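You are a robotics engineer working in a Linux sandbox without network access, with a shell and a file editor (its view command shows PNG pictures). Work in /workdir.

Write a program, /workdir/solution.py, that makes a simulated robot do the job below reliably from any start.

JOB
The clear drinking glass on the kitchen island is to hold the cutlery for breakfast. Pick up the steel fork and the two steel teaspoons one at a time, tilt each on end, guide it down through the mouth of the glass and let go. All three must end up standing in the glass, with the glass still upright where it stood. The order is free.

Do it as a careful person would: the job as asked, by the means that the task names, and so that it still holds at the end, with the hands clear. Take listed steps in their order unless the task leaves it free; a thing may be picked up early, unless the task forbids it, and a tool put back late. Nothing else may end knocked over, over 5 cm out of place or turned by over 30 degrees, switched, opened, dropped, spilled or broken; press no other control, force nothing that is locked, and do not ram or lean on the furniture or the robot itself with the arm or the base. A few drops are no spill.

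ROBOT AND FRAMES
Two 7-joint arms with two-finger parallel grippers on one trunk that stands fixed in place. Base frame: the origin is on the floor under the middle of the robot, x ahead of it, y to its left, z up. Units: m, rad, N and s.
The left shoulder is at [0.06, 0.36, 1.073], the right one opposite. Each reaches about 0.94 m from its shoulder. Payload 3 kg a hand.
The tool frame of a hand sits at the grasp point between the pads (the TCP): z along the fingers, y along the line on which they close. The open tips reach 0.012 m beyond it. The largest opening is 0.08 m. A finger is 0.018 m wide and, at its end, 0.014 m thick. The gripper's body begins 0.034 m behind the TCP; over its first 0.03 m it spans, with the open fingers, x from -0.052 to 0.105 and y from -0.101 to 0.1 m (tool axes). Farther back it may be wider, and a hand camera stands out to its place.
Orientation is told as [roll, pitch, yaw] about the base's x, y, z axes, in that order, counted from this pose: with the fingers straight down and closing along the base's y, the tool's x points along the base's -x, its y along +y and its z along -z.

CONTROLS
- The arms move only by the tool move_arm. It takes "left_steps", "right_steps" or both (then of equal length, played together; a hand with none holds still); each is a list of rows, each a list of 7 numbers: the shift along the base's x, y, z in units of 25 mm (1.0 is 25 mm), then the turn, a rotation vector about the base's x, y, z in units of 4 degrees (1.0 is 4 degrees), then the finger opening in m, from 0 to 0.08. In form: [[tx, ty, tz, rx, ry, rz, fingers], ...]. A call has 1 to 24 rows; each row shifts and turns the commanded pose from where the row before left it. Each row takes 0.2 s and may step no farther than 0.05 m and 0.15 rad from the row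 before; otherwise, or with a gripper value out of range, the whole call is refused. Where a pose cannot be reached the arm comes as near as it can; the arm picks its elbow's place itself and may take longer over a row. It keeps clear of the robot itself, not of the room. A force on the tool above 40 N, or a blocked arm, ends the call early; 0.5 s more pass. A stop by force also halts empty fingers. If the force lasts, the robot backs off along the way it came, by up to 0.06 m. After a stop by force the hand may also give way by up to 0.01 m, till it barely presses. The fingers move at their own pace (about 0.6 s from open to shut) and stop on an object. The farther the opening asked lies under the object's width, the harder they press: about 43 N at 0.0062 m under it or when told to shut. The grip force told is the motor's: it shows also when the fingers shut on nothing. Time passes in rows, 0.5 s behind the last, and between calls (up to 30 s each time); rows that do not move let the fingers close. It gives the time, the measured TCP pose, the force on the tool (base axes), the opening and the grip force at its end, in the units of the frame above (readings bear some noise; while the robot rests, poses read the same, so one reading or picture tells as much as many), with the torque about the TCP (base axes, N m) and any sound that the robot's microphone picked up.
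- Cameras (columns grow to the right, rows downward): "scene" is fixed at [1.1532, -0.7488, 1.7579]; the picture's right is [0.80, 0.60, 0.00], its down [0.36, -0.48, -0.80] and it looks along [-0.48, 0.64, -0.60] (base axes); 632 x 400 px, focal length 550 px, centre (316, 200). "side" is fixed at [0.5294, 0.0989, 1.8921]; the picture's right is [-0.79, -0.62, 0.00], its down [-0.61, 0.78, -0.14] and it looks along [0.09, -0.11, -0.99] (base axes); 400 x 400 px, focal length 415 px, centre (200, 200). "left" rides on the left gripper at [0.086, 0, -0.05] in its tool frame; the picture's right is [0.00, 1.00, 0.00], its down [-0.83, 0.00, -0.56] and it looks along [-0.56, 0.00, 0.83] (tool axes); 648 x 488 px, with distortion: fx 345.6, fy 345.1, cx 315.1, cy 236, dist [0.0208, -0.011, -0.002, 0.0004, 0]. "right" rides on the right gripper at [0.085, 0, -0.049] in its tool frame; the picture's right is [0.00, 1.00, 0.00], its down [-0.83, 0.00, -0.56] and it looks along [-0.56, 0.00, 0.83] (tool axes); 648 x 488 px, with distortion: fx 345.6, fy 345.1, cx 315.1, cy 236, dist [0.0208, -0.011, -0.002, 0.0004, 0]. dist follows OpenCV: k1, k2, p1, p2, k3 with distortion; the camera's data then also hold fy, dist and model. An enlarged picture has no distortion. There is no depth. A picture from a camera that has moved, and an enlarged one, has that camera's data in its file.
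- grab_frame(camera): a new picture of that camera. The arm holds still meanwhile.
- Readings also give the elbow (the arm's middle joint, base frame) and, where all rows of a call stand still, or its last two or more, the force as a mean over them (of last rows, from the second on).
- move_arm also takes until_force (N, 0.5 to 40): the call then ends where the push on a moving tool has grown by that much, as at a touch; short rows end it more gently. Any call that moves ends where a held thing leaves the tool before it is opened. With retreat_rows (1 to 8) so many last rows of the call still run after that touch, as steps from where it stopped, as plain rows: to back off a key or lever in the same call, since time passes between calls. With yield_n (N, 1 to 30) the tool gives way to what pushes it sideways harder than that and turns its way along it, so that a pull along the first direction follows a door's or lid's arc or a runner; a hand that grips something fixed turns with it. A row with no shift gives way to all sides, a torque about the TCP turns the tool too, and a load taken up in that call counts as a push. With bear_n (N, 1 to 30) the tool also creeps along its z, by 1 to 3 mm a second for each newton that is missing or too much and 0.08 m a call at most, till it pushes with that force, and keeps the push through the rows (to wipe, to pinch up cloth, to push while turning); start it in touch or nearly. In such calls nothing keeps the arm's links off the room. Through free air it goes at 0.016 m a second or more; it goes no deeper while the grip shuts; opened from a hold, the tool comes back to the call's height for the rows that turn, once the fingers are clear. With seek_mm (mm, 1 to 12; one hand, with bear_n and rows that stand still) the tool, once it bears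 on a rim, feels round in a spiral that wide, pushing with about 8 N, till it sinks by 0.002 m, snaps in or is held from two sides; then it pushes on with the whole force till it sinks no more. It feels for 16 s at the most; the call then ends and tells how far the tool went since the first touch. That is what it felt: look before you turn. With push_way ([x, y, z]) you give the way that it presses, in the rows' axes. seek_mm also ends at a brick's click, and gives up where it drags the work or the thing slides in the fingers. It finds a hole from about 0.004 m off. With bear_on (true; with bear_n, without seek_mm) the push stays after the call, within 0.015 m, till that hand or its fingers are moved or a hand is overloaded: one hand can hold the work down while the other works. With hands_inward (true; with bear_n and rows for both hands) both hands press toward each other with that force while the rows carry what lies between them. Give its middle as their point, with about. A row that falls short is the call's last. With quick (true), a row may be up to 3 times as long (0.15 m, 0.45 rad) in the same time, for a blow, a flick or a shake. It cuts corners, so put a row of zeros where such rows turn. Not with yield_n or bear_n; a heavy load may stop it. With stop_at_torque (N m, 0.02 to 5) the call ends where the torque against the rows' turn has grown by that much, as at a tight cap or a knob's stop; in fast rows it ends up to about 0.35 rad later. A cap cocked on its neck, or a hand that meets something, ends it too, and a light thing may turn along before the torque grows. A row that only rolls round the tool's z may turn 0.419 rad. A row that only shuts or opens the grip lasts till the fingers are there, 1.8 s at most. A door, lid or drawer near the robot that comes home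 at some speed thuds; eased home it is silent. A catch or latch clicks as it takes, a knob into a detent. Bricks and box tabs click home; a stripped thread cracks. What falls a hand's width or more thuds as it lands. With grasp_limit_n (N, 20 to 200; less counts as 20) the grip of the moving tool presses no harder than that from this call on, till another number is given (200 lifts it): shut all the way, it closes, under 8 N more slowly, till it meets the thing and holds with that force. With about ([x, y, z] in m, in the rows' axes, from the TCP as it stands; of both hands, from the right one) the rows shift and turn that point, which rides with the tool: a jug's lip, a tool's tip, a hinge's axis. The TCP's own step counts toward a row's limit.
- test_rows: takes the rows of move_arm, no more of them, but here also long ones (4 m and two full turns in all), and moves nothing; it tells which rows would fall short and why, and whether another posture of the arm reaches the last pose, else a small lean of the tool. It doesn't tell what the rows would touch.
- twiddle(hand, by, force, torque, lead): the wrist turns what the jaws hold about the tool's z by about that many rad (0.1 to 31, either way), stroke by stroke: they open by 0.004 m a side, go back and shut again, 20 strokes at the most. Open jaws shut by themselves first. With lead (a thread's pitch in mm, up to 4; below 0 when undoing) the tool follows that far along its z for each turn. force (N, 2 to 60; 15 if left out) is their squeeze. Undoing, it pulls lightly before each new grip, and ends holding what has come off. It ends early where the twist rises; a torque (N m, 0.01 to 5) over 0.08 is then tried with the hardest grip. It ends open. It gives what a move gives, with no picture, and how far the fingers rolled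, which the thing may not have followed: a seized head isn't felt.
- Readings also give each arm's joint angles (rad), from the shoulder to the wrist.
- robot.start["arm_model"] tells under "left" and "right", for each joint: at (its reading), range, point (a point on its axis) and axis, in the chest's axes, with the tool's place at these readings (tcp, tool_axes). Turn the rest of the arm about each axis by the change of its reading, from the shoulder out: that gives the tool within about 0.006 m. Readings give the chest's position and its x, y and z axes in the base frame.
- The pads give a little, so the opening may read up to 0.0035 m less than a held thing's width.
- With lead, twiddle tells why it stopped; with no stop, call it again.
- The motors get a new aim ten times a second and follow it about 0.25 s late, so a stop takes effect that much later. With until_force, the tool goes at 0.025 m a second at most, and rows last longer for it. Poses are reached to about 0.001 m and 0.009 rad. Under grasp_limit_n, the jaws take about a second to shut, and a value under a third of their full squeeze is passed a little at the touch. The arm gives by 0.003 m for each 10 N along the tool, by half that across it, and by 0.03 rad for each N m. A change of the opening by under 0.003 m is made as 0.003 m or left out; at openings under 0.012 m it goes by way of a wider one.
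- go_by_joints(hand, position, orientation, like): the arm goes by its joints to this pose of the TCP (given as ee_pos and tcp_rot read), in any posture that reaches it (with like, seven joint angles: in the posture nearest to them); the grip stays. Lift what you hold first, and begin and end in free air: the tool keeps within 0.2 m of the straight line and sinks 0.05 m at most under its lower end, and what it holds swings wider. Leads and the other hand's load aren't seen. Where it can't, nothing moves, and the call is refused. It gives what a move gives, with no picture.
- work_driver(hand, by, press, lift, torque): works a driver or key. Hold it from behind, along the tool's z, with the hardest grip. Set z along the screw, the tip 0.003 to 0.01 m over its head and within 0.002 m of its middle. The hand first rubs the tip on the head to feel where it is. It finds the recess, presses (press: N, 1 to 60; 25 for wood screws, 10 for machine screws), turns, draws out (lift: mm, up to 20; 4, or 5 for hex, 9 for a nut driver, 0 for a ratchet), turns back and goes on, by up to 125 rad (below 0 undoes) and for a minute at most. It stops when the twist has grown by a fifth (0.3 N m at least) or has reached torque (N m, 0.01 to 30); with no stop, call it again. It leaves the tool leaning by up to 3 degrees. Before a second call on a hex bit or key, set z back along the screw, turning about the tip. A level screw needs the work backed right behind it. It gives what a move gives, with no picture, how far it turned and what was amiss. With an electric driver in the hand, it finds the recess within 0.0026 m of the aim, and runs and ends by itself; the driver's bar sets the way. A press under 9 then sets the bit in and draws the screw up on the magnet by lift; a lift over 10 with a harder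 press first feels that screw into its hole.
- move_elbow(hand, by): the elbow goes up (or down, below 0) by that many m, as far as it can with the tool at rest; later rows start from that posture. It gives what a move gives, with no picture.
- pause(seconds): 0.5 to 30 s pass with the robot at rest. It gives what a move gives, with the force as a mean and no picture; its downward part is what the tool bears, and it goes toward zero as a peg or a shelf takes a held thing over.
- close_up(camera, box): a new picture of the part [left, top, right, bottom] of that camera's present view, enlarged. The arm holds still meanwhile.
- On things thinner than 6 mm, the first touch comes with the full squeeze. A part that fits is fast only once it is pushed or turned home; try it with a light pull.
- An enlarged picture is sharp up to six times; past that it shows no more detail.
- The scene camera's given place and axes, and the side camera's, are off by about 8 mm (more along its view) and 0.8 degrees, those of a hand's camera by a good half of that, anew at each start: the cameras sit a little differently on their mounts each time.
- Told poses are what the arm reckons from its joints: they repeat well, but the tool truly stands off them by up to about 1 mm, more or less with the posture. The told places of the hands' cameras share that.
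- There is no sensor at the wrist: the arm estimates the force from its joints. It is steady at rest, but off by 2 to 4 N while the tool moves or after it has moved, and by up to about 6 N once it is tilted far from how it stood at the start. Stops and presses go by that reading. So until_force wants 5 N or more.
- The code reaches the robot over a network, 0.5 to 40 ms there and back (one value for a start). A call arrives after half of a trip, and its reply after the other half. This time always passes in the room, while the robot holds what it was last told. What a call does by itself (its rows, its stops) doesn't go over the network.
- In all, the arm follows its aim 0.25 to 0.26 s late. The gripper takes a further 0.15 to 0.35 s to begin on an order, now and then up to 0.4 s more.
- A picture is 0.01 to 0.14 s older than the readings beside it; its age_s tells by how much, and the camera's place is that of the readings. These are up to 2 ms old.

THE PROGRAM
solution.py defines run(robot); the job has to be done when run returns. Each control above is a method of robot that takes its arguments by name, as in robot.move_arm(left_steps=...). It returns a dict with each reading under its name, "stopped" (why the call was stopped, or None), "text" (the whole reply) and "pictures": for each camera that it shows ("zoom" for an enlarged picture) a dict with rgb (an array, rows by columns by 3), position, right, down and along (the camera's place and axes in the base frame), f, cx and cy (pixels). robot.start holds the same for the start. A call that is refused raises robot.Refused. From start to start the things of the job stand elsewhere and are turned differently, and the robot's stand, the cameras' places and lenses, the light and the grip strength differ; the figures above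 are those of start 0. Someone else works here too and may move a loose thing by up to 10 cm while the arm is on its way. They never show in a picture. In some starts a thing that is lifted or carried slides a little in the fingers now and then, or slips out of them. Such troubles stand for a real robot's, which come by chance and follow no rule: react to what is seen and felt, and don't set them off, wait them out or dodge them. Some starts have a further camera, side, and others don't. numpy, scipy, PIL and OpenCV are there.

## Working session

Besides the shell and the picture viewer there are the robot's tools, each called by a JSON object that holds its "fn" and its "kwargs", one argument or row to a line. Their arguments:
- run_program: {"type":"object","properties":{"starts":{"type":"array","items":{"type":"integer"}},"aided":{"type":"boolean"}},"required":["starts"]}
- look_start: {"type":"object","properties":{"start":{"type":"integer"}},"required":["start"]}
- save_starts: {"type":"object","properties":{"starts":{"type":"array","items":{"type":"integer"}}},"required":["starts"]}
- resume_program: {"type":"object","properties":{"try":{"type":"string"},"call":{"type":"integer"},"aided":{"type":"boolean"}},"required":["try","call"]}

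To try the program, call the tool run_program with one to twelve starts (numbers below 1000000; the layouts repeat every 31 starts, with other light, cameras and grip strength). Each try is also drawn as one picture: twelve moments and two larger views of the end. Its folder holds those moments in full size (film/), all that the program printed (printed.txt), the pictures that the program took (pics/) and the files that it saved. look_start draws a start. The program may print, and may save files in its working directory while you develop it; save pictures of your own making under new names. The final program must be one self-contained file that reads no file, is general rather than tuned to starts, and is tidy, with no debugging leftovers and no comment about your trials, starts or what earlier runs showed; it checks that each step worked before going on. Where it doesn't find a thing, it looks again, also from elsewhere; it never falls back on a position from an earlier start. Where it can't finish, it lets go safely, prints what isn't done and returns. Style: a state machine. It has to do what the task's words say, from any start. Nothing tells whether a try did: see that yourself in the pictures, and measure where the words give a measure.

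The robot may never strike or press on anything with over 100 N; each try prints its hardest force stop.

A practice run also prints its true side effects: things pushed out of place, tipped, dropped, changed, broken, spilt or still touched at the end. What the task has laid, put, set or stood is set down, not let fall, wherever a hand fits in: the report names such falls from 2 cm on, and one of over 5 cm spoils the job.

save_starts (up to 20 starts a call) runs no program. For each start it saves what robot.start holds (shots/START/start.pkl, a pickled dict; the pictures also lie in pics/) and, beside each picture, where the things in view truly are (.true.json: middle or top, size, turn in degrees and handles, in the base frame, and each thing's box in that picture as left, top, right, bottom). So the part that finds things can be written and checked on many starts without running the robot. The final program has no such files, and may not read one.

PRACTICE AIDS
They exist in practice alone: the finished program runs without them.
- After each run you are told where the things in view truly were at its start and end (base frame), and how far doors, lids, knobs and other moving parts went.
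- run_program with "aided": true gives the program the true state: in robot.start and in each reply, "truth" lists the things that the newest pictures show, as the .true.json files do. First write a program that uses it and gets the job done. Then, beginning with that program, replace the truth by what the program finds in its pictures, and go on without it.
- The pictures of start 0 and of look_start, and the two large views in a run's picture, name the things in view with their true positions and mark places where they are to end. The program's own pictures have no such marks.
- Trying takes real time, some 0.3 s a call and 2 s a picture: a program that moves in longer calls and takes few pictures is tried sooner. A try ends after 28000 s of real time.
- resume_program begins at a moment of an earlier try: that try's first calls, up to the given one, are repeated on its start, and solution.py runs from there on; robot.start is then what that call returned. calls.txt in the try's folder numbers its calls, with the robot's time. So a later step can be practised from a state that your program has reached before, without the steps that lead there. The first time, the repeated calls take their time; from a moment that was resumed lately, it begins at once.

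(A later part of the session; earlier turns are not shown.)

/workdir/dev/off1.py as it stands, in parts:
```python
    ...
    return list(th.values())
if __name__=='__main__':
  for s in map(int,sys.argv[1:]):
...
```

```bash
cd /workdir && cat src/e_job.py dev/aided.py dev/spy.py
```

```text
# ------------------------------------------------------------------------------------- the job

SIDE = {"left": 1, "right": -1}
LOOKOUT = {hand: np.array([0.56, 0.22 * side, 1.34, np.pi, 8 * DEG, 0]) for hand, side in SIDE.items()}
PARKING = {hand: np.array([0.42, 0.48 * side, 1.34, np.pi - 0.5 * side, 0, 0]) for hand, side in SIDE.items()}
HOVER = 0.115
MOST_STATES = 150


class Job:
    """The state machine: each state is a method that returns the next state, or None at the end."""

    def __init__(self, robot):
        self.rig = Rig(robot)
        self.scene = Scene()
        self.planner = Planner(self.rig.arms, self.scene)
        self.eyes = Eyes(self.rig, self.scene)
        self.piece = None       # the piece being worked on, as it lay
        self.grip = None
        self.held = None        # that piece in the tool frame, while the hand has it
        self.release = None

    @property
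    def hand(self):
        return self.grip.hand

    def run(self):
        state = self.survey
        for _ in range(MOST_STATES):
            state = state()
            if state is None:
                return

    # Helpers

    def travel(self, hand, goal, low=False):
        """Takes the hand to a pose by the first clear route that the arm can follow."""
        rig, scene = self.rig, self.scene
        levels = [scene.table + 30 * MM] * low + [scene.top() + 30 * MM]
        for path in self.planner.routes(hand, rig.aim[hand], goal, levels, rig.opening[hand], self.held):
            if rig.reaches(hand, path):
                return rig.move({hand: path}, FREE_PACE if self.held is None else CARRY_PACE)
        return False

    def send_to(self, hand, station):
        if np.abs(self.rig.aim[hand] - station).max() > 5 * MM:
            if self.scene.glass is None:
                self.rig.move({hand: station}, FREE_PACE)
            else:
                self.travel(hand, station)

    def grip_pose(self, piece):
        return self.rig.arms[self.hand].unwound(self.grip.pose_on(piece))

    # States

    def survey(self):
        for hand in HANDS:
            self.send_to(hand, LOOKOUT[hand])
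        self.eyes.survey()
        return self.choose

    def choose(self):
        if not self.scene.lying:
            return self.finish
        for self.piece in sorted(self.scene.lying, key=lambda piece: piece.kind == "fork"):
            for self.grip in self.planner.ways_to_take(self.piece):
                return self.approach
        return self.finish

    def approach(self):
        other = HANDS[1 - HANDS.index(self.hand)]
        self.send_to(other, PARKING[other])
        self.rig.opening[self.hand] = self.grip.opening
        hover = self.planner.lifted(self.hand, self.grip_pose(self.piece), self.scene.table + HOVER)[0]
        if not self.travel(self.hand, hover):
            return self.survey
        return self.inspect

    def inspect(self):
        seen = self.eyes.find_piece(self.hand, self.piece)
        if seen is None:
            return self.survey
        moved = np.linalg.norm(seen.points() - self.piece.points(), axis=1).max()
        self.scene.lying = [seen if piece is self.piece else piece for piece in self.scene.lying]
        self.piece = seen
        return self.choose if moved > 25 * MM else self.take

    def take(self):
        rig, hand = self.rig, self.hand
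        pose = self.grip_pose(self.piece)
        if not rig.move({hand: [raised(pose, 0.05), raised(pose, 5 * MM)]}, (15 * MM, 0.1)):
            return self.back_off
        rig.move({hand: raised(pose, -6 * MM)}, TOUCH_PACE, until_force=5)
        rig.set_fingers(hand, 0.0)
        if not rig.holds(hand):
            return self.back_off
        self.held = self.piece.into(*rig.frame(hand))
        self.scene.lying = [piece for piece in self.scene.lying if piece is not self.piece]
        rig.move({hand: raised(rig.aim[hand], 30 * MM)}, CLOSE_PACE)
        if not rig.holds(hand):
            return self.back_off
        return self.lay_over if self.grip.target else self.carry

    def lay_over(self):
        rig, hand = self.rig, self.hand
        pose = self.grip_pose(self.grip.target)
        self.travel(hand, raised(pose, 30 * MM), low=True)
        if not rig.holds(hand):
            return self.back_off
        rig.move({hand: raised(pose, 5 * MM)}, CLOSE_PACE)
        rig.move({hand: raised(pose, -2 * MM)}, TOUCH_PACE, until_force=5)
        rig.set_fingers(hand, self.grip.opening)
        self.held = None
        self.scene.lying.append(self.grip.target)
        rig.move({hand: raised(rig.aim[hand], 40 * MM)}, CLOSE_PACE)
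        return self.choose

    def carry(self):
        rig, hand = self.rig, self.hand
        release = self.planner.releases(hand, self.held)[0][1]
        view = entry_poses(release, self.held, self.scene.glass)
        view[:3] += 0.05 * direction(view[3]) + 0.07 * SIDE[hand] * direction(view[3] - np.pi / 2)
        view[2] += 15 * MM
        self.travel(hand, view, low=True)
        if not rig.holds(hand):
            return self.back_off
        return self.take_aim

    def take_aim(self):
        rig, hand = self.rig, self.hand
        self.eyes.find_glass(hand)
        self.held = self.eyes.find_held(hand, self.held)
        self.release = self.planner.releases(hand, self.held)[0][1]
        entry = entry_poses(self.release, self.held, self.scene.glass)
        rig.move({hand: [raised(entry, 10 * MM), entry]}, CARRY_PACE)
        if not rig.holds(hand):
            return self.back_off
        return self.lower

    def lower(self):
        rig, hand = self.rig, self.hand
        entry = rig.aim[hand]
        rig.move({hand: self.release}, CLOSE_PACE)
        rig.set_fingers(hand, RELEASE_OPENING)
        self.scene.standing.append((self.held.kind, self.release[3] - np.pi))
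        self.held = None
        rig.move({hand: entry}, (15 * MM, 0.1))
        self.eyes.find_glass(hand)
        return self.choose

    def back_off(self):
        self.held = None
        self.rig.set_fingers(self.hand, self.grip.opening)
        self.rig.move({self.hand: raised(self.rig.aim[self.hand], 40 * MM)}, CLOSE_PACE)
        return self.survey

    def finish(self):
        for hand in HANDS:
            self.send_to(hand, LOOKOUT[hand])


def run(robot):
    Job(robot).run()


GRID_CORNER=np.array([0.4,-0.65]); GRID_STEP=0.002
import pickle
class Eyes:
    def __init__(s,rig,scene): s.rig=rig; s.scene=scene; s.n=0
    def T(s): return s.rig.robot.truth
    def pieces(s):
        g=s.scene.glass
        return [Piece.lying(t['name'],[*t['centre'][:2],.91],t['yaw']*DEG,t['tilt']>120) for t in s.T() if t['name'] in PROFILES and 0.9<t['centre'][2]<0.935]
    def keep(s,cam,tag):
        p=s.rig.picture(cam); s.n+=1
        pickle.dump(dict(pic=p,truth=s.T(),frame={h:s.rig.frame(h) for h in HANDS},gap={h:s.rig.gap(h) for h in HANDS},cam=cam,standing=list(s.scene.standing)),open(f'{s.n:03d}_{tag}_{cam}.pkl','wb'))
    def survey(s):
        for c in ('left','right','scene'): s.keep(c,'survey')
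        s.glass(); sc=s.scene; sc.lying=s.pieces()
        if sc.room is None:
            edge=min(min(p.points()[:,0].min() for p in sc.lying)-0.01,0.62)
            X=GRID_CORNER[0]+GRID_STEP*np.arange(400); sc.room=np.tile(np.clip(X-edge,0,1)[:,None],(1,650))
    def glass(s):
        s.scene.glass=np.array([[*t['centre'][:2],.91] for t in s.T() if t['name']=='tumbler'][0])
    def find_piece(s,hand,piece):
        s.keep(hand,'hover')
        c=[p for p in s.pieces() if p.kind==piece.kind]
        return min(c,key=lambda p:np.linalg.norm(p.origin-piece.origin),default=None)
    def find_glass(s,hand): s.keep(hand,'glass'); s.glass()
    def find_held(s,hand,held):
        o,a=s.rig.frame(hand)
        t=min([t for t in s.T() if t['name']==held.kind],key=lambda t:np.linalg.norm(t['centre']-o))
        pose=s.rig.measured(hand,np.pi); tilt=t['tilt'] if not held.flipped else 180-t['tilt']
        ax=turn(UP,pose[3])@turn(Y_AXIS,tilt*DEG); org=np.array(t['centre'])-ax@[0,0,t['size'][2]/2]
        return Piece(held.kind,org,ax,held.flipped).into(o,a)


class Spy:
    def __init__(s,r):
        s.r=r; s.start=r.start; s.Refused=r.Refused; s.truth=r.start.get('truth',[]); s.n=0; s.prev={}
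    def __getattr__(s,name):
        f=getattr(s.r,name)
        def call(**kw):
            o=f(**kw); s.n+=1
            if name=='test_rows':
                if 'fall short' in o['text']: print(f'  [{s.n}] test:',o['text'][:260])
                return o
            if 'truth' in o: s.truth=o['truth']
            if 'left_ee_pos' not in o or name in('grab_frame','close_up'): return o
            hs=[h for h in HANDS if h+'_steps' in kw or kw.get('hand')==h]
            for h in hs:
                pos=np.array(o[h+'_ee_pos']); ax=Rotation.from_euler('xyz',o[h+'_tcp_rot']).as_matrix()@np.diag([-1.,1,-1])
                e=Rotation.from_matrix(ax@np.diag([1.,-1,-1])).as_euler('ZXY')/DEG
                m=f"  [{s.n}] t={o['clock']} {h[0]} n={len(kw.get(h+'_steps',[]))} {pos} h={e[0]:.0f} l={-e[2]:.0f} r={e[1]:.0f} gap={o[h+'_finger_gap']*1000:.1f} F={o[h+'_force']}"
                for t in s.truth:
                    if t['name'] in PROFILES and o[h+'_grip_force']>10 and np.linalg.norm(t['centre']-pos)<0.09:
                        m+=f" | {t['name'][:4]} in tool {np.round((t['centre']-pos)@ax*1000).astype(int)} pitch {t['tilt']-e[2]:.0f}"
                print(m, ('STOP '+o['stopped'][:110]) if o['stopped'] else '', o.get('sound',''))
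            now={(t['name'],tuple(t['centre']),t['yaw'],t['tilt']) for t in s.truth if t['name'] in ('fork','teaspoon','tumbler')}
            free=lambda c: all(o[h+'_grip_force']<10 or np.linalg.norm(np.array(c)-o[h+'_ee_pos'])>0.09 for h in HANDS)
            for k in sorted(now):
                if k not in s.prev and free(k[1]): print('      truth',k); s.prev[k]=1
            return o
        return call
def run(robot):
    job=Job(Spy(robot))
    for name in STATE_NAMES:
        def wrapped(f=getattr(job,name),name=name):
            print('STATE',name, (f'{job.piece.kind} {job.grip.hand} s={job.grip.along*1000:.0f} f={job.grip.facing/DEG:.0f} l={job.grip.lean/DEG:.0f} r={job.grip.roll/DEG:.0f} c={job.grip.cost:.2f} '+(f'-> {job.grip.target.origin[:2]} {job.grip.target.yaw/DEG:.0f}' if job.grip.target else '')) if name=='approach' else '')
            return f()
        setattr(job,name,wrapped)
    job.run()
STATE_NAMES=[n for n in 'survey choose approach inspect take lay_over carry take_aim lower confirm back_off finish descend grasp enter put_back give_up'.split() if hasattr(Job,n)]
```

```bash
cd /workdir && cut -c1-210 runs/005_start0/printed.txt | head -230
```

```text
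STATE survey 
  [1] t=1.5 l n=4 [0.5598 0.2195 1.3399] h=180 l=8 r=0 gap=79.9 F=[-1.0, -0.4, 0.5]  
      truth ('fork', (0.767, 0.208, 0.921), -32.0, 0)
      truth ('teaspoon', (0.619, -0.174, 0.917), 99.0, 0)
      truth ('teaspoon', (0.793, -0.056, 0.917), -166.0, 0)
      truth ('tumbler', (0.77, 0.041, 0.956), 151.0, 0)
  [2] t=2.6 r n=3 [ 0.5596 -0.2202  1.3398] h=180 l=8 r=-0 gap=79.9 F=[-0.6, -0.3, -0.2]  
STATE choose 
STATE approach teaspoon right s=53 f=180 l=34 r=0 c=3.13 -> [ 0.76 -0.28] 100
  [7] t=6.8 l n=8 [0.4198 0.4798 1.3394] h=151 l=-0 r=0 gap=79.9 F=[1.2, -0.3, 1.2]  
  [9] t=10.1 r n=14 [ 0.6527 -0.144   1.1929] h=-82 l=21 r=-0 gap=43.9 F=[1.4, 1.1, -1.5]  
  [10] t=13.4 r n=14 [ 0.7438 -0.0696  1.0416] h=14 l=34 r=-0 gap=43.9 F=[-1.8, 1.1, 2.4]  
STATE inspect 
STATE take 
  [12] t=15.6 r n=8 [ 0.744  -0.07    0.9304] h=14 l=34 r=-0 gap=43.9 F=[-3.0, 1.9, 2.2]  
  [13] t=18.0 r n=11 [ 0.744  -0.0693  0.9256] h=14 l=34 r=-0 gap=43.9 F=[-1.9, 2.0, 3.0] STOP stopped in row 10 (right hand): the force on the tool changed by as much as was asked; the commanded pose now  
  [14] t=19.6 r n=1 [ 0.7438 -0.069   0.9257] h=14 l=34 r=-0 gap=27.4 F=[-2.0, 2.5, 2.4] | teas in tool [37  0 36] pitch 34  
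  [15] t=20.7 r n=3 [ 0.7435 -0.0695  0.9554] h=14 l=34 r=-0 gap=27.4 F=[-0.7, 1.6, 0.9] | teas in tool [38  0 35] pitch 34  
STATE lay_over 
  [17] t=23.8 r n=13 [ 0.6936 -0.1686  1.0137] h=-35 l=1 r=0 gap=27.4 F=[-0.5, -0.7, 0.3] | teas in tool [38 -1 36] pitch 34  
  [18] t=25.2 r n=12 [ 0.7123 -0.1882  0.9986] h=-50 l=12 r=0 gap=0.0 F=[1.8, 1.1, 0.4] | teas in tool [17 -8 87] pitch 30 STOP stopped in row 4 (right hand): the held thing left the tool; the commanded pose is
STATE back_off 
  [19] t=26.3 r n=1 [ 0.7122 -0.1884  0.9986] h=-50 l=12 r=0 gap=44.2 F=[1.7, 1.0, 0.4]  
      truth ('teaspoon', (0.741, -0.209, 0.917), 138.0, 18)
  [20] t=27.7 r n=4 [ 0.7122 -0.1883  1.0383] h=-50 l=12 r=0 gap=44.2 F=[0.7, 1.7, -1.8]  
STATE survey 
  [22] t=30.5 l n=8 [0.5599 0.2207 1.3404] h=180 l=8 r=-0 gap=79.9 F=[0.9, 0.4, -0.9]  
  [24] t=34.5 r n=17 [ 0.5594 -0.2203  1.3395] h=-180 l=8 r=0 gap=44.2 F=[-0.1, 1.6, -1.2]  
STATE choose 
STATE approach teaspoon right s=-24 f=0 l=34 r=0 c=0.85 
  [29] t=37.7 l n=8 [0.4205 0.4789 1.3399] h=151 l=0 r=0 gap=79.9 F=[0.5, 0.8, 0.9]  
  [31] t=40.4 r n=9 [ 0.7431 -0.2279  1.0403] h=138 l=34 r=-0 gap=28.1 F=[0.5, -2.1, -0.2]  
STATE inspect 
STATE take 
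  [33] t=42.5 r n=8 [ 0.7577 -0.2245  0.9309] h=138 l=34 r=-0 gap=28.1 F=[0.1, -3.1, -0.5]  
  [34] t=44.9 r n=11 [ 0.7578 -0.2246  0.9256] h=138 l=34 r=-0 gap=28.1 F=[-0.1, -3.0, -0.5] STOP stopped in row 9 (right hand): the force on the tool changed by as much as was asked; the commanded pose now l 
  [35] t=46.0 r n=1 [ 0.7578 -0.2246  0.9256] h=138 l=34 r=-0 gap=5.9 F=[0.2, -2.9, -0.7] | teas in tool [14 -1 20] pitch 53  
  [36] t=47.1 r n=3 [ 0.7582 -0.225   0.9557] h=138 l=34 r=-0 gap=5.9 F=[2.5, -1.5, -1.9] | teas in tool [14  0 20] pitch 53  
STATE carry 
  [38] t=50.4 r n=24 [ 0.7481 -0.1287  1.0532] h=179 l=-16 r=0 gap=0.0 F=[-1.5, 1.7, -1.0] STOP stopped in row 14 (right hand): the held thing left the tool; the commanded pose is now the measured one 
      truth ('teaspoon', (0.789, -0.18, 0.917), -171.0, 2)
STATE back_off 
  [39] t=51.5 r n=1 [ 0.748  -0.1288  1.053 ] h=179 l=-16 r=0 gap=28.1 F=[-1.7, 1.7, -1.4]  
      truth ('teaspoon', (0.789, -0.179, 0.917), -172.0, 18)
  [40] t=52.8 r n=4 [ 0.7481 -0.1289  1.093 ] h=179 l=-16 r=0 gap=28.1 F=[0.1, 0.0, 0.9]  
STATE survey 
  [42] t=55.7 l n=8 [0.5604 0.2207 1.34  ] h=180 l=8 r=0 gap=79.9 F=[0.6, -0.7, -0.6]  
  [44] t=58.1 r n=9 [ 0.5593 -0.2195  1.3399] h=180 l=8 r=0 gap=28.1 F=[-0.2, -0.4, -0.5]  
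STATE choose 
STATE approach teaspoon right s=0 f=180 l=20 r=0 c=0.40 -> [ 0.76 -0.2 ] 100
  [49] t=63.1 l n=8 [0.4209 0.4788 1.3401] h=151 l=0 r=-0 gap=79.9 F=[-0.7, 0.7, -0.5]  
  [51] t=66.2 r n=13 [ 0.677  -0.1983  1.1913] h=-85 l=14 r=-0 gap=24.1 F=[0.5, 0.4, -0.2]  
  [52] t=69.3 r n=13 [ 0.7921 -0.1773  1.0385] h=8 l=20 r=0 gap=24.1 F=[-0.6, 0.3, 1.4]  
STATE inspect 
STATE take 
  [54] t=71.5 r n=8 [ 0.7926 -0.1776  0.9286] h=8 l=20 r=0 gap=24.1 F=[-1.4, 1.4, 0.3]  
  [55] t=73.5 r n=11 [ 0.7921 -0.1783  0.9252] h=8 l=20 r=0 gap=24.1 F=[-2.2, 1.1, 0.6] STOP stopped in row 7 (right hand): the force on the tool changed by as much as was asked; the commanded pose now l 
  [56] t=74.6 r n=1 [ 0.7921 -0.1783  0.9253] h=8 l=20 r=0 gap=5.3 F=[-2.0, 1.5, 0.8] | teas in tool [-6  0  7] pitch 38  
  [57] t=75.7 r n=3 [ 0.7918 -0.1784  0.955 ] h=8 l=20 r=0 gap=5.3 F=[-2.1, 2.2, 0.5] | teas in tool [-6  1  6] pitch 38  
STATE lay_over 
  [59] t=79.0 r n=14 [ 0.7609 -0.2038  0.9542] h=-80 l=20 r=-0 gap=5.0 F=[0.8, 0.4, 0.6] | teas in tool [-6  0  7] pitch 39  
  [60] t=80.1 r n=3 [ 0.7607 -0.2042  0.9295] h=-80 l=20 r=-0 gap=5.0 F=[2.9, 1.9, 0.8] | teas in tool [-6  1  6] pitch 39  
  [61] t=82.2 r n=7 [ 0.7613 -0.2041  0.9252] h=-80 l=20 r=-0 gap=5.3 F=[2.5, 0.6, 0.1] | teas in tool [-6  1  7] pitch 39 STOP stopped in row 7 (right hand): the force on the tool changed by as much as was ask
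  [62] t=83.3 r n=1 [ 0.7613 -0.2041  0.9251] h=-80 l=20 r=-0 gap=24.1 F=[2.4, 0.7, -0.1]  
      truth ('teaspoon', (0.76, -0.201, 0.917), 102.0, 18)
  [63] t=84.7 r n=4 [ 0.761  -0.2043  0.9656] h=-80 l=20 r=-0 gap=24.1 F=[0.2, 0.8, -2.4]  
STATE choose 
STATE approach teaspoon right s=-24 f=0 l=34 r=0 c=0.01 
  [65] t=88.2 r n=14 [ 0.6942 -0.2004  1.0464] h=-168 l=27 r=-0 gap=28.1 F=[2.1, -1.3, -3.6]  
  [66] t=91.3 r n=13 [ 0.6227 -0.1967  1.0404] h=99 l=34 r=0 gap=28.1 F=[-0.7, -1.5, -1.1]  
STATE inspect 
STATE take 
  [68] t=93.4 r n=8 [ 0.6225 -0.1963  0.9309] h=99 l=34 r=-0 gap=28.1 F=[-1.1, -1.6, 2.2]  
      truth ('teaspoon', (0.642, -0.234, 0.917), 95.0, 18)
  [69] t=94.7 r n=11 [ 0.6228 -0.1957  0.9309] h=99 l=34 r=-0 gap=28.1 F=[-1.2, -1.7, 1.6] STOP stopped in row 4 (right hand): the force on the tool changed by as much as was asked; the commanded pose now l 
      truth ('teaspoon', (0.643, -0.234, 0.917), 95.0, 19)
  [70] t=96.0 r n=1 [ 0.6235 -0.1959  0.9353] h=99 l=34 r=-1 gap=2.0 F=[-0.1, 0.7, 9.8] | teas in tool [-44   2  -9] pitch 60  
  [71] t=97.2 r n=3 [ 0.6222 -0.1967  0.9607] h=99 l=34 r=0 gap=1.3 F=[-0.3, -0.4, 0.1] | teas in tool [-45   2  -9] pitch 77  
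STATE back_off 
  [72] t=98.3 r n=1 [ 0.6222 -0.1967  0.9606] h=99 l=34 r=0 gap=28.4 F=[-0.1, -0.6, 0.4]  
      truth ('teaspoon', (0.629, -0.244, 0.917), 82.0, 13)
  [73] t=99.6 r n=4 [ 0.6221 -0.1973  1.0004] h=99 l=34 r=0 gap=28.4 F=[1.0, -2.3, -1.4]  
STATE survey 
  [75] t=102.0 l n=8 [0.5611 0.2191 1.34  ] h=180 l=8 r=-0 gap=79.9 F=[-0.9, -0.7, 0.4]  
  [77] t=105.5 r n=15 [ 0.5598 -0.222   1.3394] h=180 l=8 r=0 gap=28.4 F=[-2.2, -1.4, -1.6]  
STATE choose 
STATE approach teaspoon right s=-24 f=0 l=34 r=0 c=0.03 
  [82] t=107.9 l n=8 [0.4207 0.4796 1.34  ] h=151 l=-0 r=0 gap=79.9 F=[1.3, -0.4, 0.2]  
  [84] t=111.2 r n=14 [ 0.765  -0.2256  1.0394] h=102 l=34 r=1 gap=28.4 F=[-1.4, -2.0, -1.5]  
STATE inspect 
STATE take 
  [86] t=113.4 r n=8 [ 0.7642 -0.2254  0.9296] h=102 l=34 r=0 gap=28.4 F=[-0.3, -1.0, 0.6]  
  [87] t=115.4 r n=11 [ 0.7645 -0.2255  0.9259] h=102 l=34 r=0 gap=28.4 F=[-0.2, -0.7, 0.6] STOP stopped in row 8 (right hand): the force on the tool changed by as much as was asked; the commanded pose now l 
  [88] t=116.5 r n=1 [ 0.7645 -0.2256  0.9261] h=102 l=34 r=0 gap=5.9 F=[-0.1, -0.8, 0.7] | teas in tool [16  0 22] pitch 53  
  [89] t=117.7 r n=3 [ 0.7647 -0.2264  0.955 ] h=102 l=34 r=0 gap=5.9 F=[1.2, -1.4, -2.0] | teas in tool [16  0 21] pitch 53  
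STATE carry 
  [91] t=121.3 r n=15 [ 0.753  -0.1385  1.0448] h=157 l=-11 r=0 gap=5.9 F=[-1.1, 0.9, -2.7] | teas in tool [16  0 21] pitch 38  
  [92] t=124.6 r n=14 [ 0.7415 -0.0558  1.1238] h=-151 l=-54 r=-0 gap=5.9 F=[1.7, 0.3, 0.8] | teas in tool [17 -1 21] pitch 35  
STATE take_aim 
  [94] t=126.1 r n=4 [0.7509 0.0317 1.109 ] h=-151 l=-52 r=0 gap=5.9 F=[-0.9, -0.4, 2.0] | teas in tool [17 -1 21] pitch 36  
STATE lower 
  [95] t=128.8 r n=11 [0.7761 0.0462 1.0127] h=-151 l=-34 r=0 gap=5.9 F=[-1.3, 2.0, 3.0] | teas in tool [17 -1 21] pitch 36  
  [96] t=129.9 r n=1 [0.7767 0.0465 1.012 ] h=-151 l=-34 r=-0 gap=19.8 F=[-0.6, 2.4, 1.6]  
      truth ('teaspoon', (0.781, 0.047, 0.977), -149.0, 54)
  [97] t=131.8 r n=7 [0.7515 0.032  1.1085] h=-151 l=-52 r=0 gap=19.8 F=[-1.2, 2.6, 2.1]  
STATE choose 
STATE approach teaspoon right s=-24 f=0 l=34 r=0 c=0.01 
  [100] t=136.1 r n=14 [ 0.6875 -0.12    1.0915] h=144 l=-8 r=0 gap=28.1 F=[-0.2, 0.2, -0.9]  
  [101] t=139.6 r n=14 [ 0.6266 -0.2659  1.0388] h=82 l=34 r=0 gap=28.1 F=[-0.2, -0.5, 0.6]  
STATE inspect 
STATE take 
  [103] t=141.8 r n=8 [ 0.627  -0.2654  0.9296] h=82 l=34 r=0 gap=28.1 F=[0.1, -1.3, 0.1]  
  [104] t=143.7 r n=11 [ 0.6275 -0.2655  0.9257] h=82 l=34 r=0 gap=28.1 F=[0.7, -1.8, 0.1] STOP stopped in row 7 (right hand): the force on the tool changed by as much as was asked; the commanded pose now l 
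  [105] t=145.0 r n=1 [ 0.6275 -0.2655  0.9258] h=82 l=34 r=0 gap=5.9 F=[0.5, -1.3, 0.3] | teas in tool [13  0 19] pitch 48  
  [106] t=146.1 r n=3 [ 0.6272 -0.2656  0.9553] h=82 l=34 r=0 gap=5.9 F=[-0.1, -0.6, 1.1] | teas in tool [14  1 19] pitch 48  
STATE carry 
  [108] t=150.3 r n=16 [ 0.6833 -0.1596  1.0407] h=145 l=-9 r=0 gap=1.7 F=[1.0, -0.8, -0.3] | teas in tool [12  3 21] pitch 86  
  [109] t=154.0 r n=16 [ 0.7414 -0.0527  1.1209] h=-150 l=-54 r=0 gap=1.7 F=[-2.7, 0.5, 3.2] | teas in tool [12  3 20] pitch 45  
STATE take_aim 
  [111] t=156.0 r n=4 [0.7556 0.0307 1.107 ] h=-150 l=-42 r=0 gap=1.7 F=[0.6, 1.2, 1.1] | teas in tool [12  3 21] pitch 57  
STATE lower 
  [112] t=158.3 r n=9 [0.7556 0.0299 1.0243] h=-150 l=-42 r=0 gap=1.7 F=[-0.1, 1.3, 1.6] | teas in tool [10 -3 53] pitch 15 | teas in tool [12  3 21] pitch 57  
  [113] t=159.4 r n=1 [0.7556 0.0299 1.0244] h=-150 l=-42 r=0 gap=19.8 F=[-0.3, 1.3, 2.2]  
      truth ('teaspoon', (0.775, 0.053, 0.978), -151.0, 55)
      truth ('teaspoon', (0.784, 0.041, 0.979), -149.0, 63)
      truth ('tumbler', (0.766, 0.039, 0.956), 149.0, 0)
  [114] t=161.1 r n=6 [0.7558 0.0295 1.1064] h=-151 l=-42 r=0 gap=19.8 F=[-2.2, 0.5, -0.7]  
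STATE choose 
STATE approach fork left s=-25 f=0 l=34 r=0 c=1.43 
  [117] t=166.4 r n=17 [ 0.4204 -0.4783  1.3387] h=-151 l=-0 r=-0 gap=19.8 F=[0.9, -0.4, 0.8]  
  [119] t=170.5 l n=14 [0.5877 0.3469 1.203 ] h=57 l=18 r=-0 gap=27.7 F=[1.3, 0.8, 0.5]  
  [120] t=174.9 l n=14 [0.7454 0.2212 1.0406] h=-32 l=34 r=0 gap=27.7 F=[1.2, 0.6, -0.7]  
STATE inspect 
STATE take 
  [122] t=177.0 l n=8 [0.7459 0.2214 0.9304] h=-32 l=34 r=0 gap=27.7 F=[-0.3, -0.3, 2.4]  
  [123] t=179.4 l n=11 [0.7462 0.2216 0.9254] h=-32 l=34 r=0 gap=27.7 F=[0.2, 0.0, 1.5] STOP stopped in row 9 (left hand): the force on the tool changed by as much as was asked; the commanded pose now li 
  [124] t=180.5 l n=1 [0.7462 0.2216 0.9256] h=-32 l=34 r=0 gap=7.9 F=[0.3, -0.1, 1.9] | fork in tool [18  1 18] pitch 34  
  [125] t=181.6 l n=3 [0.7456 0.2221 0.9547] h=-32 l=34 r=0 gap=7.9 F=[0.5, -0.1, -1.5] | fork in tool [18  0 18] pitch 34  
STATE carry 
  [127] t=184.3 l n=17 [0.7353 0.2003 0.9929] h=1 l=21 r=-0 gap=0.0 F=[1.4, 1.5, -1.7] | fork in tool [-7 -4 74] pitch 21 STOP stopped in row 8 (left hand): the held thing left the tool; the commanded pose is n
STATE back_off 
  [128] t=185.4 l n=1 [0.7353 0.2003 0.9929] h=1 l=21 r=-0 gap=28.1 F=[1.5, 1.9, -1.3]  
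      truth ('fork', (0.756, 0.204, 0.921), -8.0, 0)
  [129] t=186.7 l n=4 [0.7351 0.2002 1.0327] h=1 l=21 r=-0 gap=28.1 F=[0.8, 0.5, -1.7]  
STATE survey 
  [131] t=189.8 l n=13 [0.6513 0.2104 1.2014] h=87 l=15 r=-0 gap=28.1 F=[1.2, 0.7, -1.0]  
  [132] t=192.9 l n=13 [0.5608 0.2205 1.3399] h=-180 l=8 r=0 gap=28.1 F=[0.8, -0.4, -0.4]  
  [134] t=195.0 r n=8 [ 0.561  -0.2184  1.3393] h=-180 l=8 r=0 gap=19.8 F=[0.7, -0.2, -1.6]  
STATE choose 
STATE approach fork left s=-25 f=0 l=34 r=0 c=0.52 
  [139] t=198.7 r n=8 [ 0.4207 -0.4786  1.3388] h=-151 l=0 r=-0 gap=19.8 F=[0.4, -0.3, -1.0]  
  [141] t=202.0 l n=14 [0.6493 0.2133 1.2035] h=83 l=21 r=0 gap=28.1 F=[0.6, 0.8, 1.0]  
  [142] t=206.1 l n=14 [0.7324 0.2073 1.0413] h=-8 l=34 r=-0 gap=28.1 F=[0.1, -0.4, -1.0]  
STATE inspect 
STATE take 
  [144] t=208.2 l n=8 [0.7322 0.2073 0.931 ] h=-8 l=34 r=0 gap=28.1 F=[1.8, 0.7, 0.8]  
  [145] t=210.7 l n=11 [0.7318 0.2077 0.9256] h=-8 l=34 r=0 gap=28.1 F=[1.3, -0.4, -0.2] STOP stopped in row 10 (left hand): the force on the tool changed by as much as was asked; the commanded pose now l 
  [146] t=211.8 l n=1 [0.7318 0.2077 0.9257] h=-8 l=34 r=0 gap=7.6 F=[1.0, -0.2, -0.7] | fork in tool [18 -1 17] pitch 34  
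  [147] t=212.9 l n=3 [0.7313 0.2074 0.9552] h=-8 l=34 r=0 gap=7.6 F=[1.6, 1.2, -1.0] | fork in tool [17 -1 18] pitch 34  
STATE carry 
  [149] t=218.7 l n=23 [0.6845 0.1456 1.0549] h=113 l=-0 r=0 gap=7.6 F=[-0.4, 0.5, 0.4] | fork in tool [18  0 18] pitch 34  
  [150] t=223.6 l n=22 [0.6718 0.0712 1.1543] h=-155 l=-58 r=-0 gap=7.3 F=[2.7, 2.8, -0.8] | fork in tool [12  0 17] pitch 37  
STATE take_aim 
  [152] t=225.6 l n=4 [0.7453 0.0293 1.1347] h=-155 l=-56 r=0 gap=7.3 F=[1.4, 2.8, 2.2] | fork in tool [12  0 17] pitch 36  
STATE lower 
  [153] t=227.4 l n=7 [0.7563 0.0349 1.0716] h=-154 l=-50 r=0 gap=7.3 F=[0.3, 0.6, 0.5] | fork in tool [12  0 17] pitch 36  
  [154] t=228.6 l n=1 [0.7563 0.0349 1.0717] h=-154 l=-50 r=0 gap=20.5 F=[0.3, 0.5, 1.0]  
      truth ('fork', (0.788, 0.052, 1.005), -149.0, 62)
      truth ('teaspoon', (0.783, 0.063, 0.985), -167.0, 69)
      truth ('teaspoon', (0.795, 0.044, 0.985), -132.0, 71)
  [155] t=230.1 l n=5 [0.7461 0.0292 1.1343] h=-155 l=-56 r=0 gap=20.5 F=[2.8, 0.6, 0.8]  
      truth ('teaspoon', (0.795, 0.044, 0.985), -133.0, 71)
STATE choose 
STATE finish 
  [158] t=233.3 l n=13 [0.56   0.2198 1.34  ] h=180 l=8 r=-0 gap=20.5 F=[0.2, -0.3, -0.5]  
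  [160] t=235.5 r n=8 [ 0.5602 -0.2178  1.339 ] h=-180 l=8 r=0 gap=19.8 F=[-0.4, -1.8, -0.8]  
```

```bash
cd /workdir && cut -c1-200 runs/005_start1/printed.txt | grep -v "n=8 \[0.4\|n=8 \[0.5" | head -230; ls runs/005_start1 | head -50
```

```text
STATE survey 
  [1] t=1.4 l n=3 [0.5599 0.2202 1.3402] h=-180 l=8 r=-0 gap=80.2 F=[-0.8, 0.2, -1.6]  
      truth ('fork', (0.66, 0.225, 0.921), 68.0, 0)
      truth ('teaspoon', (0.628, -0.216, 0.917), 14.0, 0)
      truth ('teaspoon', (0.698, -0.055, 0.917), -161.0, 0)
      truth ('tumbler', (0.9, -0.035, 0.956), -106.0, 0)
  [2] t=2.5 r n=3 [ 0.5593 -0.2205  1.3401] h=-180 l=8 r=0 gap=80.2 F=[-1.6, -0.6, -1.0]  
STATE choose 
STATE approach teaspoon right s=0 f=180 l=20 r=0 c=0.51 -> [ 0.68 -0.04] 100
  [9] t=11.9 r n=14 [ 0.6338 -0.133   1.1874] h=-76 l=14 r=-0 gap=24.3 F=[-1.8, -1.8, -0.2]  
  [10] t=15.0 r n=13 [ 0.7023 -0.0537  1.0402] h=19 l=20 r=0 gap=24.3 F=[-0.4, 0.0, -0.8]  
STATE inspect 
STATE take 
  [12] t=17.1 r n=8 [ 0.7024 -0.0526  0.9303] h=19 l=20 r=0 gap=24.3 F=[1.1, -0.1, 0.5]  
  [13] t=19.5 r n=11 [ 0.7018 -0.0535  0.9251] h=19 l=20 r=0 gap=24.3 F=[-0.2, 0.2, 0.5] STOP stopped in row 9 (right hand): the force on the tool changed by as much as was asked; the commanded pose n
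  [14] t=20.6 r n=1 [ 0.7017 -0.0535  0.9252] h=19 l=20 r=0 gap=5.7 F=[-0.7, 0.0, 0.4] | teas in tool [-7  0  6] pitch 20  
  [15] t=21.8 r n=3 [ 0.702  -0.0534  0.955 ] h=19 l=20 r=0 gap=5.7 F=[-0.4, -0.9, -0.7] | teas in tool [-7  0  6] pitch 20  
STATE lay_over 
  [17] t=25.0 r n=15 [ 0.6834 -0.0457  0.959 ] h=-72 l=20 r=-0 gap=0.0 F=[-0.8, -0.9, 0.1] | teas in tool [-13  -2  40] pitch 20 STOP stopped in row 14 (right hand): the held thing left the tool; the 
STATE back_off 
  [18] t=26.1 r n=1 [ 0.6834 -0.0456  0.959 ] h=-72 l=20 r=-0 gap=23.9 F=[-0.3, -0.5, -0.1]  
      truth ('teaspoon', (0.686, -0.046, 0.917), 119.0, 0)
  [19] t=27.4 r n=4 [ 0.6834 -0.0451  0.9991] h=-72 l=20 r=0 gap=23.9 F=[-1.4, -0.1, -1.0]  
STATE survey 
  [23] t=34.2 r n=17 [ 0.5605 -0.2203  1.3391] h=180 l=8 r=-0 gap=23.9 F=[-1.5, -0.2, -0.9]  
STATE choose 
STATE approach teaspoon right s=-24 f=0 l=34 r=0 c=0.05 
  [30] t=40.3 r n=12 [ 0.6974 -0.0671  1.0401] h=119 l=34 r=0 gap=28.1 F=[0.5, -1.1, -0.8]  
STATE inspect 
STATE take 
  [32] t=42.4 r n=8 [ 0.6973 -0.0673  0.9292] h=119 l=34 r=-0 gap=28.1 F=[-0.6, 0.4, -2.3]  
  [33] t=44.5 r n=11 [ 0.6974 -0.0672  0.9254] h=119 l=34 r=-0 gap=28.1 F=[0.0, -0.1, -1.9] STOP stopped in row 8 (right hand): the force on the tool changed by as much as was asked; the commanded pos
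  [34] t=45.6 r n=1 [ 0.6973 -0.0673  0.9254] h=119 l=34 r=-0 gap=6.5 F=[-0.2, -0.5, -2.1] | teas in tool [15  0 20] pitch 35  
  [35] t=46.7 r n=3 [ 0.6972 -0.0669  0.9558] h=119 l=34 r=0 gap=6.5 F=[1.0, -0.9, -1.8] | teas in tool [15  0 21] pitch 36  
STATE carry 
  [37] t=50.0 r n=13 [ 0.781  -0.098   1.0454] h=161 l=-11 r=-0 gap=6.5 F=[0.4, -0.8, -1.2] | teas in tool [16 -1 21] pitch 34  
  [38] t=52.9 r n=12 [ 0.8583 -0.1269  1.1228] h=-159 l=-54 r=0 gap=6.5 F=[-2.0, 0.8, -2.6] | teas in tool [16 -1 20] pitch 33  
STATE take_aim 
  [40] t=54.3 r n=4 [ 0.88   -0.0417  1.109 ] h=-159 l=-54 r=-0 gap=6.1 F=[-1.3, 1.8, -1.5] | teas in tool [10  0 17] pitch 34  
STATE lower 
  [41] t=56.8 r n=10 [ 0.8973 -0.035   1.0139] h=-159 l=-42 r=-0 gap=6.1 F=[-0.8, 2.4, 0.6] | teas in tool [11 -1 17] pitch 34  
  [42] t=57.7 r n=1 [ 0.8973 -0.0349  1.0142] h=-159 l=-42 r=-0 gap=20.1 F=[-0.7, 2.6, 1.0]  
      truth ('teaspoon', (0.911, -0.03, 0.977), -159.0, 55)
  [43] t=59.6 r n=7 [ 0.8797 -0.042   1.1073] h=-159 l=-54 r=-0 gap=20.1 F=[-0.5, 2.2, -3.1]  
STATE choose 
STATE approach teaspoon right s=-24 f=0 l=34 r=0 c=0.12 
  [46] t=64.5 r n=17 [ 0.7413 -0.1329  1.0954] h=-71 l=-9 r=-0 gap=28.1 F=[2.2, 0.6, -1.4]  
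  [47] t=68.5 r n=17 [ 0.6065 -0.2189  1.041 ] h=14 l=34 r=-0 gap=28.1 F=[-1.9, 0.6, -0.3]  
STATE inspect 
STATE take 
  [49] t=70.7 r n=8 [ 0.6061 -0.2193  0.9313] h=14 l=34 r=0 gap=28.1 F=[0.2, 2.6, 0.1]  
  [50] t=72.7 r n=11 [ 0.606  -0.2198  0.9256] h=14 l=34 r=-0 gap=28.1 F=[-0.9, 2.0, 1.2] STOP stopped in row 8 (right hand): the force on the tool changed by as much as was asked; the commanded pose 
  [51] t=73.8 r n=1 [ 0.6067 -0.2194  0.9258] h=14 l=34 r=-0 gap=6.5 F=[-1.7, 1.6, 0.8] | teas in tool [13  1 19] pitch 36  
  [52] t=75.1 r n=3 [ 0.6064 -0.2195  0.9561] h=14 l=34 r=-0 gap=6.5 F=[-0.5, 1.3, -1.7] | teas in tool [13  1 20] pitch 36  
STATE carry 
  [54] t=78.0 r n=20 [ 0.6656 -0.1973  0.9992] h=-26 l=14 r=0 gap=0.0 F=[-1.2, -0.9, -0.9] | teas in tool [-29   8  78] pitch 14 STOP stopped in row 10 (right hand): the held thing left the tool; the 
STATE back_off 
  [55] t=79.1 r n=1 [ 0.6653 -0.1973  0.9994] h=-26 l=14 r=0 gap=28.1 F=[-0.4, -0.7, -1.0]  
      truth ('teaspoon', (0.654, -0.2, 0.917), -20.0, 0)
  [56] t=80.4 r n=4 [ 0.6651 -0.1974  1.0391] h=-26 l=14 r=0 gap=28.1 F=[-1.0, -1.5, -2.1]  
STATE survey 
  [60] t=88.1 r n=21 [ 0.561  -0.2194  1.3389] h=180 l=8 r=-0 gap=28.1 F=[1.5, -0.1, -0.7]  
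STATE choose 
STATE approach teaspoon right s=-24 f=0 l=34 r=0 c=0.02 
  [67] t=96.5 r n=24 [ 0.6321 -0.1911  1.0389] h=-20 l=34 r=0 gap=28.1 F=[-2.4, 0.6, 0.1]  
STATE inspect 
STATE take 
  [69] t=98.6 r n=8 [ 0.6323 -0.1913  0.9284] h=-20 l=34 r=0 gap=28.1 F=[-1.7, -0.3, -0.3]  
  [70] t=100.6 r n=11 [ 0.6324 -0.1911  0.9255] h=-20 l=34 r=0 gap=28.1 F=[-0.9, -1.4, -0.3] STOP stopped in row 7 (right hand): the force on the tool changed by as much as was asked; the commanded po
  [71] t=101.7 r n=1 [ 0.6324 -0.1912  0.9255] h=-20 l=34 r=0 gap=6.5 F=[-0.7, -1.5, -0.2] | teas in tool [15  1 20] pitch 35  
  [72] t=102.8 r n=3 [ 0.6323 -0.1919  0.9548] h=-20 l=34 r=0 gap=6.5 F=[-1.6, 0.2, -1.2] | teas in tool [15  1 20] pitch 35  
STATE carry 
  [74] t=106.2 r n=17 [ 0.7081 -0.1703  1.016 ] h=-67 l=4 r=0 gap=0.0 F=[-1.4, -0.9, -0.7] STOP stopped in row 12 (right hand): the held thing left the tool; the commanded pose is now the measured one
      truth ('teaspoon', (0.687, -0.165, 0.917), -60.0, 1)
STATE back_off 
  [75] t=107.3 r n=1 [ 0.708  -0.1704  1.0158] h=-67 l=4 r=0 gap=28.1 F=[-1.4, -0.8, -0.7]  
      truth ('teaspoon', (0.687, -0.165, 0.917), -60.0, 0)
  [76] t=108.6 r n=4 [ 0.7075 -0.1701  1.0566] h=-67 l=4 r=0 gap=28.1 F=[-0.2, 1.1, -0.1]  
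STATE survey 
  [80] t=114.5 r n=15 [ 0.56   -0.2199  1.3407] h=180 l=8 r=-0 gap=28.1 F=[0.8, 0.9, -0.5]  
STATE choose 
STATE approach teaspoon right s=-24 f=0 l=34 r=0 c=0.01 
  [87] t=121.8 r n=19 [ 0.6744 -0.1454  1.0422] h=-60 l=34 r=0 gap=28.1 F=[-2.2, -0.5, -0.6]  
STATE inspect 
STATE take 
  [89] t=124.0 r n=8 [ 0.6745 -0.1448  0.9315] h=-60 l=34 r=0 gap=28.1 F=[-1.3, -0.5, -1.0]  
  [90] t=126.4 r n=11 [ 0.6747 -0.1459  0.9255] h=-60 l=34 r=0 gap=28.1 F=[-1.2, -1.2, 0.4] STOP stopped in row 9 (right hand): the force on the tool changed by as much as was asked; the commanded pos
  [91] t=127.5 r n=1 [ 0.6746 -0.1459  0.9255] h=-60 l=34 r=0 gap=6.5 F=[-1.6, -1.1, -0.2] | teas in tool [14  0 19] pitch 35  
  [92] t=128.6 r n=3 [ 0.6741 -0.1461  0.9551] h=-60 l=34 r=0 gap=6.5 F=[-2.3, -1.1, -1.5] | teas in tool [14  0 19] pitch 35  
STATE carry 
  [94] t=132.4 r n=14 [ 0.7654 -0.1351  1.0419] h=-109 l=-10 r=-0 gap=6.5 F=[-0.9, 0.1, -2.0] | teas in tool [15  0 20] pitch 33  
  [95] t=135.8 r n=14 [ 0.8577 -0.1227  1.1223] h=-159 l=-54 r=0 gap=6.1 F=[-0.9, 1.5, -3.1] | teas in tool [ 9  0 17] pitch 34  
STATE take_aim 
  [97] t=137.5 r n=4 [ 0.8792 -0.0411  1.102 ] h=-159 l=-53 r=0 gap=6.1 F=[-2.0, 2.5, -2.2] | teas in tool [10 -1 17] pitch 35  
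STATE lower 
  [98] t=139.8 r n=9 [ 0.8791 -0.0415  1.0192] h=-159 l=-54 r=0 gap=6.1 F=[-1.0, 1.6, -1.2] | teas in tool [12 -3 54] pitch 2 | teas in tool [10 -1 17] pitch 34  
  [99] t=141.0 r n=1 [ 0.8791 -0.0414  1.0192] h=-159 l=-53 r=0 gap=20.1 F=[-0.9, 1.6, -1.2]  
      truth ('teaspoon', (0.912, -0.033, 0.979), -163.0, 55)
      truth ('teaspoon', (0.916, -0.031, 0.979), -159.0, 56)
  [100] t=142.8 r n=6 [ 0.879  -0.0415  1.1022] h=-159 l=-53 r=0 gap=20.1 F=[-1.5, 1.6, -2.4]  
STATE choose 
STATE approach fork right s=-25 f=0 l=34 r=0 c=1.03 
  [103] t=149.1 r n=21 [0.6943 0.0443 1.0955] h=-41 l=-8 r=-0 gap=28.1 F=[0.5, -0.8, -3.0]  
  [104] t=153.6 r n=20 [0.6503 0.2045 1.0395] h=68 l=34 r=-0 gap=28.1 F=[0.0, 1.0, -2.0]  
STATE inspect 
STATE take 
  [106] t=155.7 r n=8 [0.6506 0.2047 0.9293] h=68 l=34 r=-0 gap=28.1 F=[0.3, 0.5, -1.3]  
  [107] t=157.7 r n=11 [0.6506 0.2045 0.9259] h=68 l=34 r=0 gap=28.1 F=[0.7, 0.4, -0.6] STOP stopped in row 7 (right hand): the force on the tool changed by as much as was asked; the commanded pose no
  [108] t=158.8 r n=1 [0.6507 0.2045 0.9259] h=68 l=34 r=0 gap=7.6 F=[0.4, 0.4, -1.1] | fork in tool [16  0 16] pitch 34  
  [109] t=159.9 r n=3 [0.6502 0.2047 0.9556] h=68 l=34 r=0 gap=7.6 F=[-0.6, 0.5, -3.0] | fork in tool [16  1 16] pitch 34  
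STATE carry 
  [111] t=163.3 r n=24 [0.6995 0.1255 1.012 ] h=14 l=12 r=0 gap=0.0 F=[-1.3, 0.0, -1.8] STOP stopped in row 12 (right hand): the held thing left the tool; the commanded pose is now the measured one 
      truth ('fork', (0.696, 0.137, 0.921), 22.0, 0)
STATE back_off 
  [112] t=164.6 r n=1 [0.6998 0.1253 1.0124] h=14 l=12 r=0 gap=28.1 F=[-1.1, -0.1, -3.0]  
  [113] t=165.9 r n=4 [0.6999 0.1256 1.0519] h=14 l=12 r=0 gap=28.1 F=[0.2, -0.1, -2.8]  
STATE survey 
  [117] t=172.1 r n=13 [ 0.6312 -0.0434  1.2033] h=-81 l=10 r=0 gap=28.1 F=[0.6, -0.3, -1.9]  
  [118] t=175.3 r n=13 [ 0.5595 -0.2208  1.3389] h=180 l=8 r=-0 gap=28.1 F=[0.1, -0.6, -2.9]  
STATE choose 
STATE approach fork right s=-25 f=0 l=34 r=0 c=0.03 
  [125] t=182.3 r n=15 [ 0.6179 -0.0422  1.2035] h=-76 l=21 r=0 gap=28.1 F=[-0.6, -1.2, 0.2]  
  [126] t=186.0 r n=15 [0.6731 0.1263 1.0413] h=22 l=34 r=-0 gap=28.1 F=[-1.5, 0.3, -1.4]  
STATE inspect 
STATE take 
  [128] t=188.1 r n=8 [0.6728 0.126  0.931 ] h=22 l=34 r=-0 gap=28.1 F=[-0.7, 0.9, -1.2]  
  [129] t=190.6 r n=11 [0.6727 0.126  0.9257] h=22 l=34 r=-0 gap=28.1 F=[-1.5, 1.9, -0.6] STOP stopped in row 10 (right hand): the force on the tool changed by as much as was asked; the commanded pose
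  [130] t=191.9 r n=1 [0.6726 0.126  0.9258] h=22 l=34 r=-0 gap=8.0 F=[-1.6, 1.9, -0.8] | fork in tool [19  1 19] pitch 34  
  [131] t=193.0 r n=3 [0.6732 0.1253 0.9556] h=22 l=34 r=-0 gap=8.0 F=[0.7, 1.5, -3.3] | fork in tool [18  0 19] pitch 34  
STATE carry 
  [133] t=198.4 r n=21 [ 0.7534 -0.0074  1.0637] h=-70 l=-13 r=0 gap=8.0 F=[0.1, -0.2, -2.3] | fork in tool [19  0 19] pitch 34  
  [134] t=202.9 r n=20 [ 0.8589 -0.1248  1.1579] h=-159 l=-59 r=-0 gap=8.0 F=[-3.0, 2.0, -3.0] | fork in tool [18 -1 18] pitch 34  
STATE take_aim 
  [136] t=204.9 r n=4 [ 0.8812 -0.0431  1.1427] h=-159 l=-58 r=-0 gap=8.0 F=[-3.1, 2.9, -2.5] | fork in tool [19  0 19] pitch 35  
STATE lower 
  [137] t=206.8 r n=7 [ 0.8927 -0.0379  1.0788] h=-159 l=-52 r=0 gap=8.0 F=[-3.0, 0.7, 0.0] | fork in tool [18  0 18] pitch 35  
  [138] t=207.9 r n=1 [ 0.8928 -0.038   1.0784] h=-159 l=-52 r=0 gap=19.8 F=[-2.6, 0.7, 0.4]  
      truth ('fork', (0.922, -0.026, 1.005), -155.0, 63)
      truth ('teaspoon', (0.924, -0.025, 0.986), 176.0, 71)
      truth ('teaspoon', (0.927, -0.022, 0.987), -177.0, 71)
  [139] t=209.4 r n=5 [ 0.8811 -0.0427  1.1415] h=-159 l=-58 r=0 gap=19.8 F=[-2.4, 2.8, -1.4]  
STATE choose 
STATE finish 
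  [144] t=214.8 r n=12 [ 0.5603 -0.2205  1.3422] h=-180 l=8 r=0 gap=19.8 F=[-0.1, -1.1, 0.2]  
001_survey_left.pkl
002_survey_right.pkl
003_survey_scene.pkl
004_hover_right.pkl
005_survey_left.pkl
006_survey_right.pkl
007_survey_scene.pkl
008_hover_right.pkl
009_glass_right.pkl
010_glass_right.pkl
011_hover_right.pkl
012_survey_left.pkl
013_survey_right.pkl
014_survey_scene.pkl
015_hover_right.pkl
016_survey_left.pkl
017_survey_right.pkl
018_survey_scene.pkl
019_hover_right.pkl
020_glass_right.pkl
021_glass_right.pkl
022_hover_right.pkl
023_survey_left.pkl
024_survey_right.pkl
025_survey_scene.pkl
026_hover_right.pkl
027_glass_right.pkl
028_glass_right.pkl
calls.txt
film
film.png
pics
printed.txt
solution.py
```

```bash
cd /workdir && cat dev/pk.py; cat > dev/pk.py <<'EOF'
import sys,pickle,cv2,numpy as np
def mont(ims,cols,out,scale=1.0):
    h=max(i.shape[0] for i in ims); w=max(i.shape[1] for i in ims); rows=(len(ims)+cols-1)//cols
    M=np.zeros((rows*h,cols*w,3),np.uint8)
    for k,i in enumerate(ims):
        if i.ndim==2: i=np.dstack([i]*3)
        M[k//cols*h:k//cols*h+i.shape[0],k%cols*w:k%cols*w+i.shape[1]]=i
    if scale!=1: M=cv2.resize(M,None,fx=scale,fy=scale,interpolation=cv2.INTER_AREA)
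    cv2.imwrite(out,M[...,::-1])
if __name__=='__main__':
    out,cols,scale=sys.argv[1],int(sys.argv[2]),float(sys.argv[3]); ims=[]
    for f in sys.argv[4:]:
        im=np.ascontiguousarray(pickle.load(open(f,'rb'))['pic']['rgb']).copy(); cv2.putText(im,f.split('/',1)[1][-40:],(4,16),0,.55,(255,0,0),2); ims.append(im)
    mont(ims,cols,out,scale)
EOF
r=runs/005_start1; python3 dev/pk.py v/a.png 3 0.9 $r/001* $r/002* $r/008* $r/009* $r/010* $r/026* $r/027* $r/028* $r/020*
```

```text
import pickle,sys,cv2,numpy as np
d=sys.argv[1]; out=sys.argv[2]; n=int(sys.argv[3])
ims=[]
for f in sys.argv[4:]:
    p=pickle.load(open(f'{d}/{f}.pkl','rb')); im=p['rgb'][:,:,::-1].copy()
    im=cv2.resize(im,(648,488)) if im.shape[:2]!=(488,648) else im
    cv2.putText(im,f,(5,20),0,0.6,(0,255,255),1); ims.append(im)
while len(ims)%n: ims.append(np.zeros_like(ims[0]))
cv2.imwrite(out,np.vstack([np.hstack(ims[i:i+n]) for i in range(0,len(ims),n)]))
```

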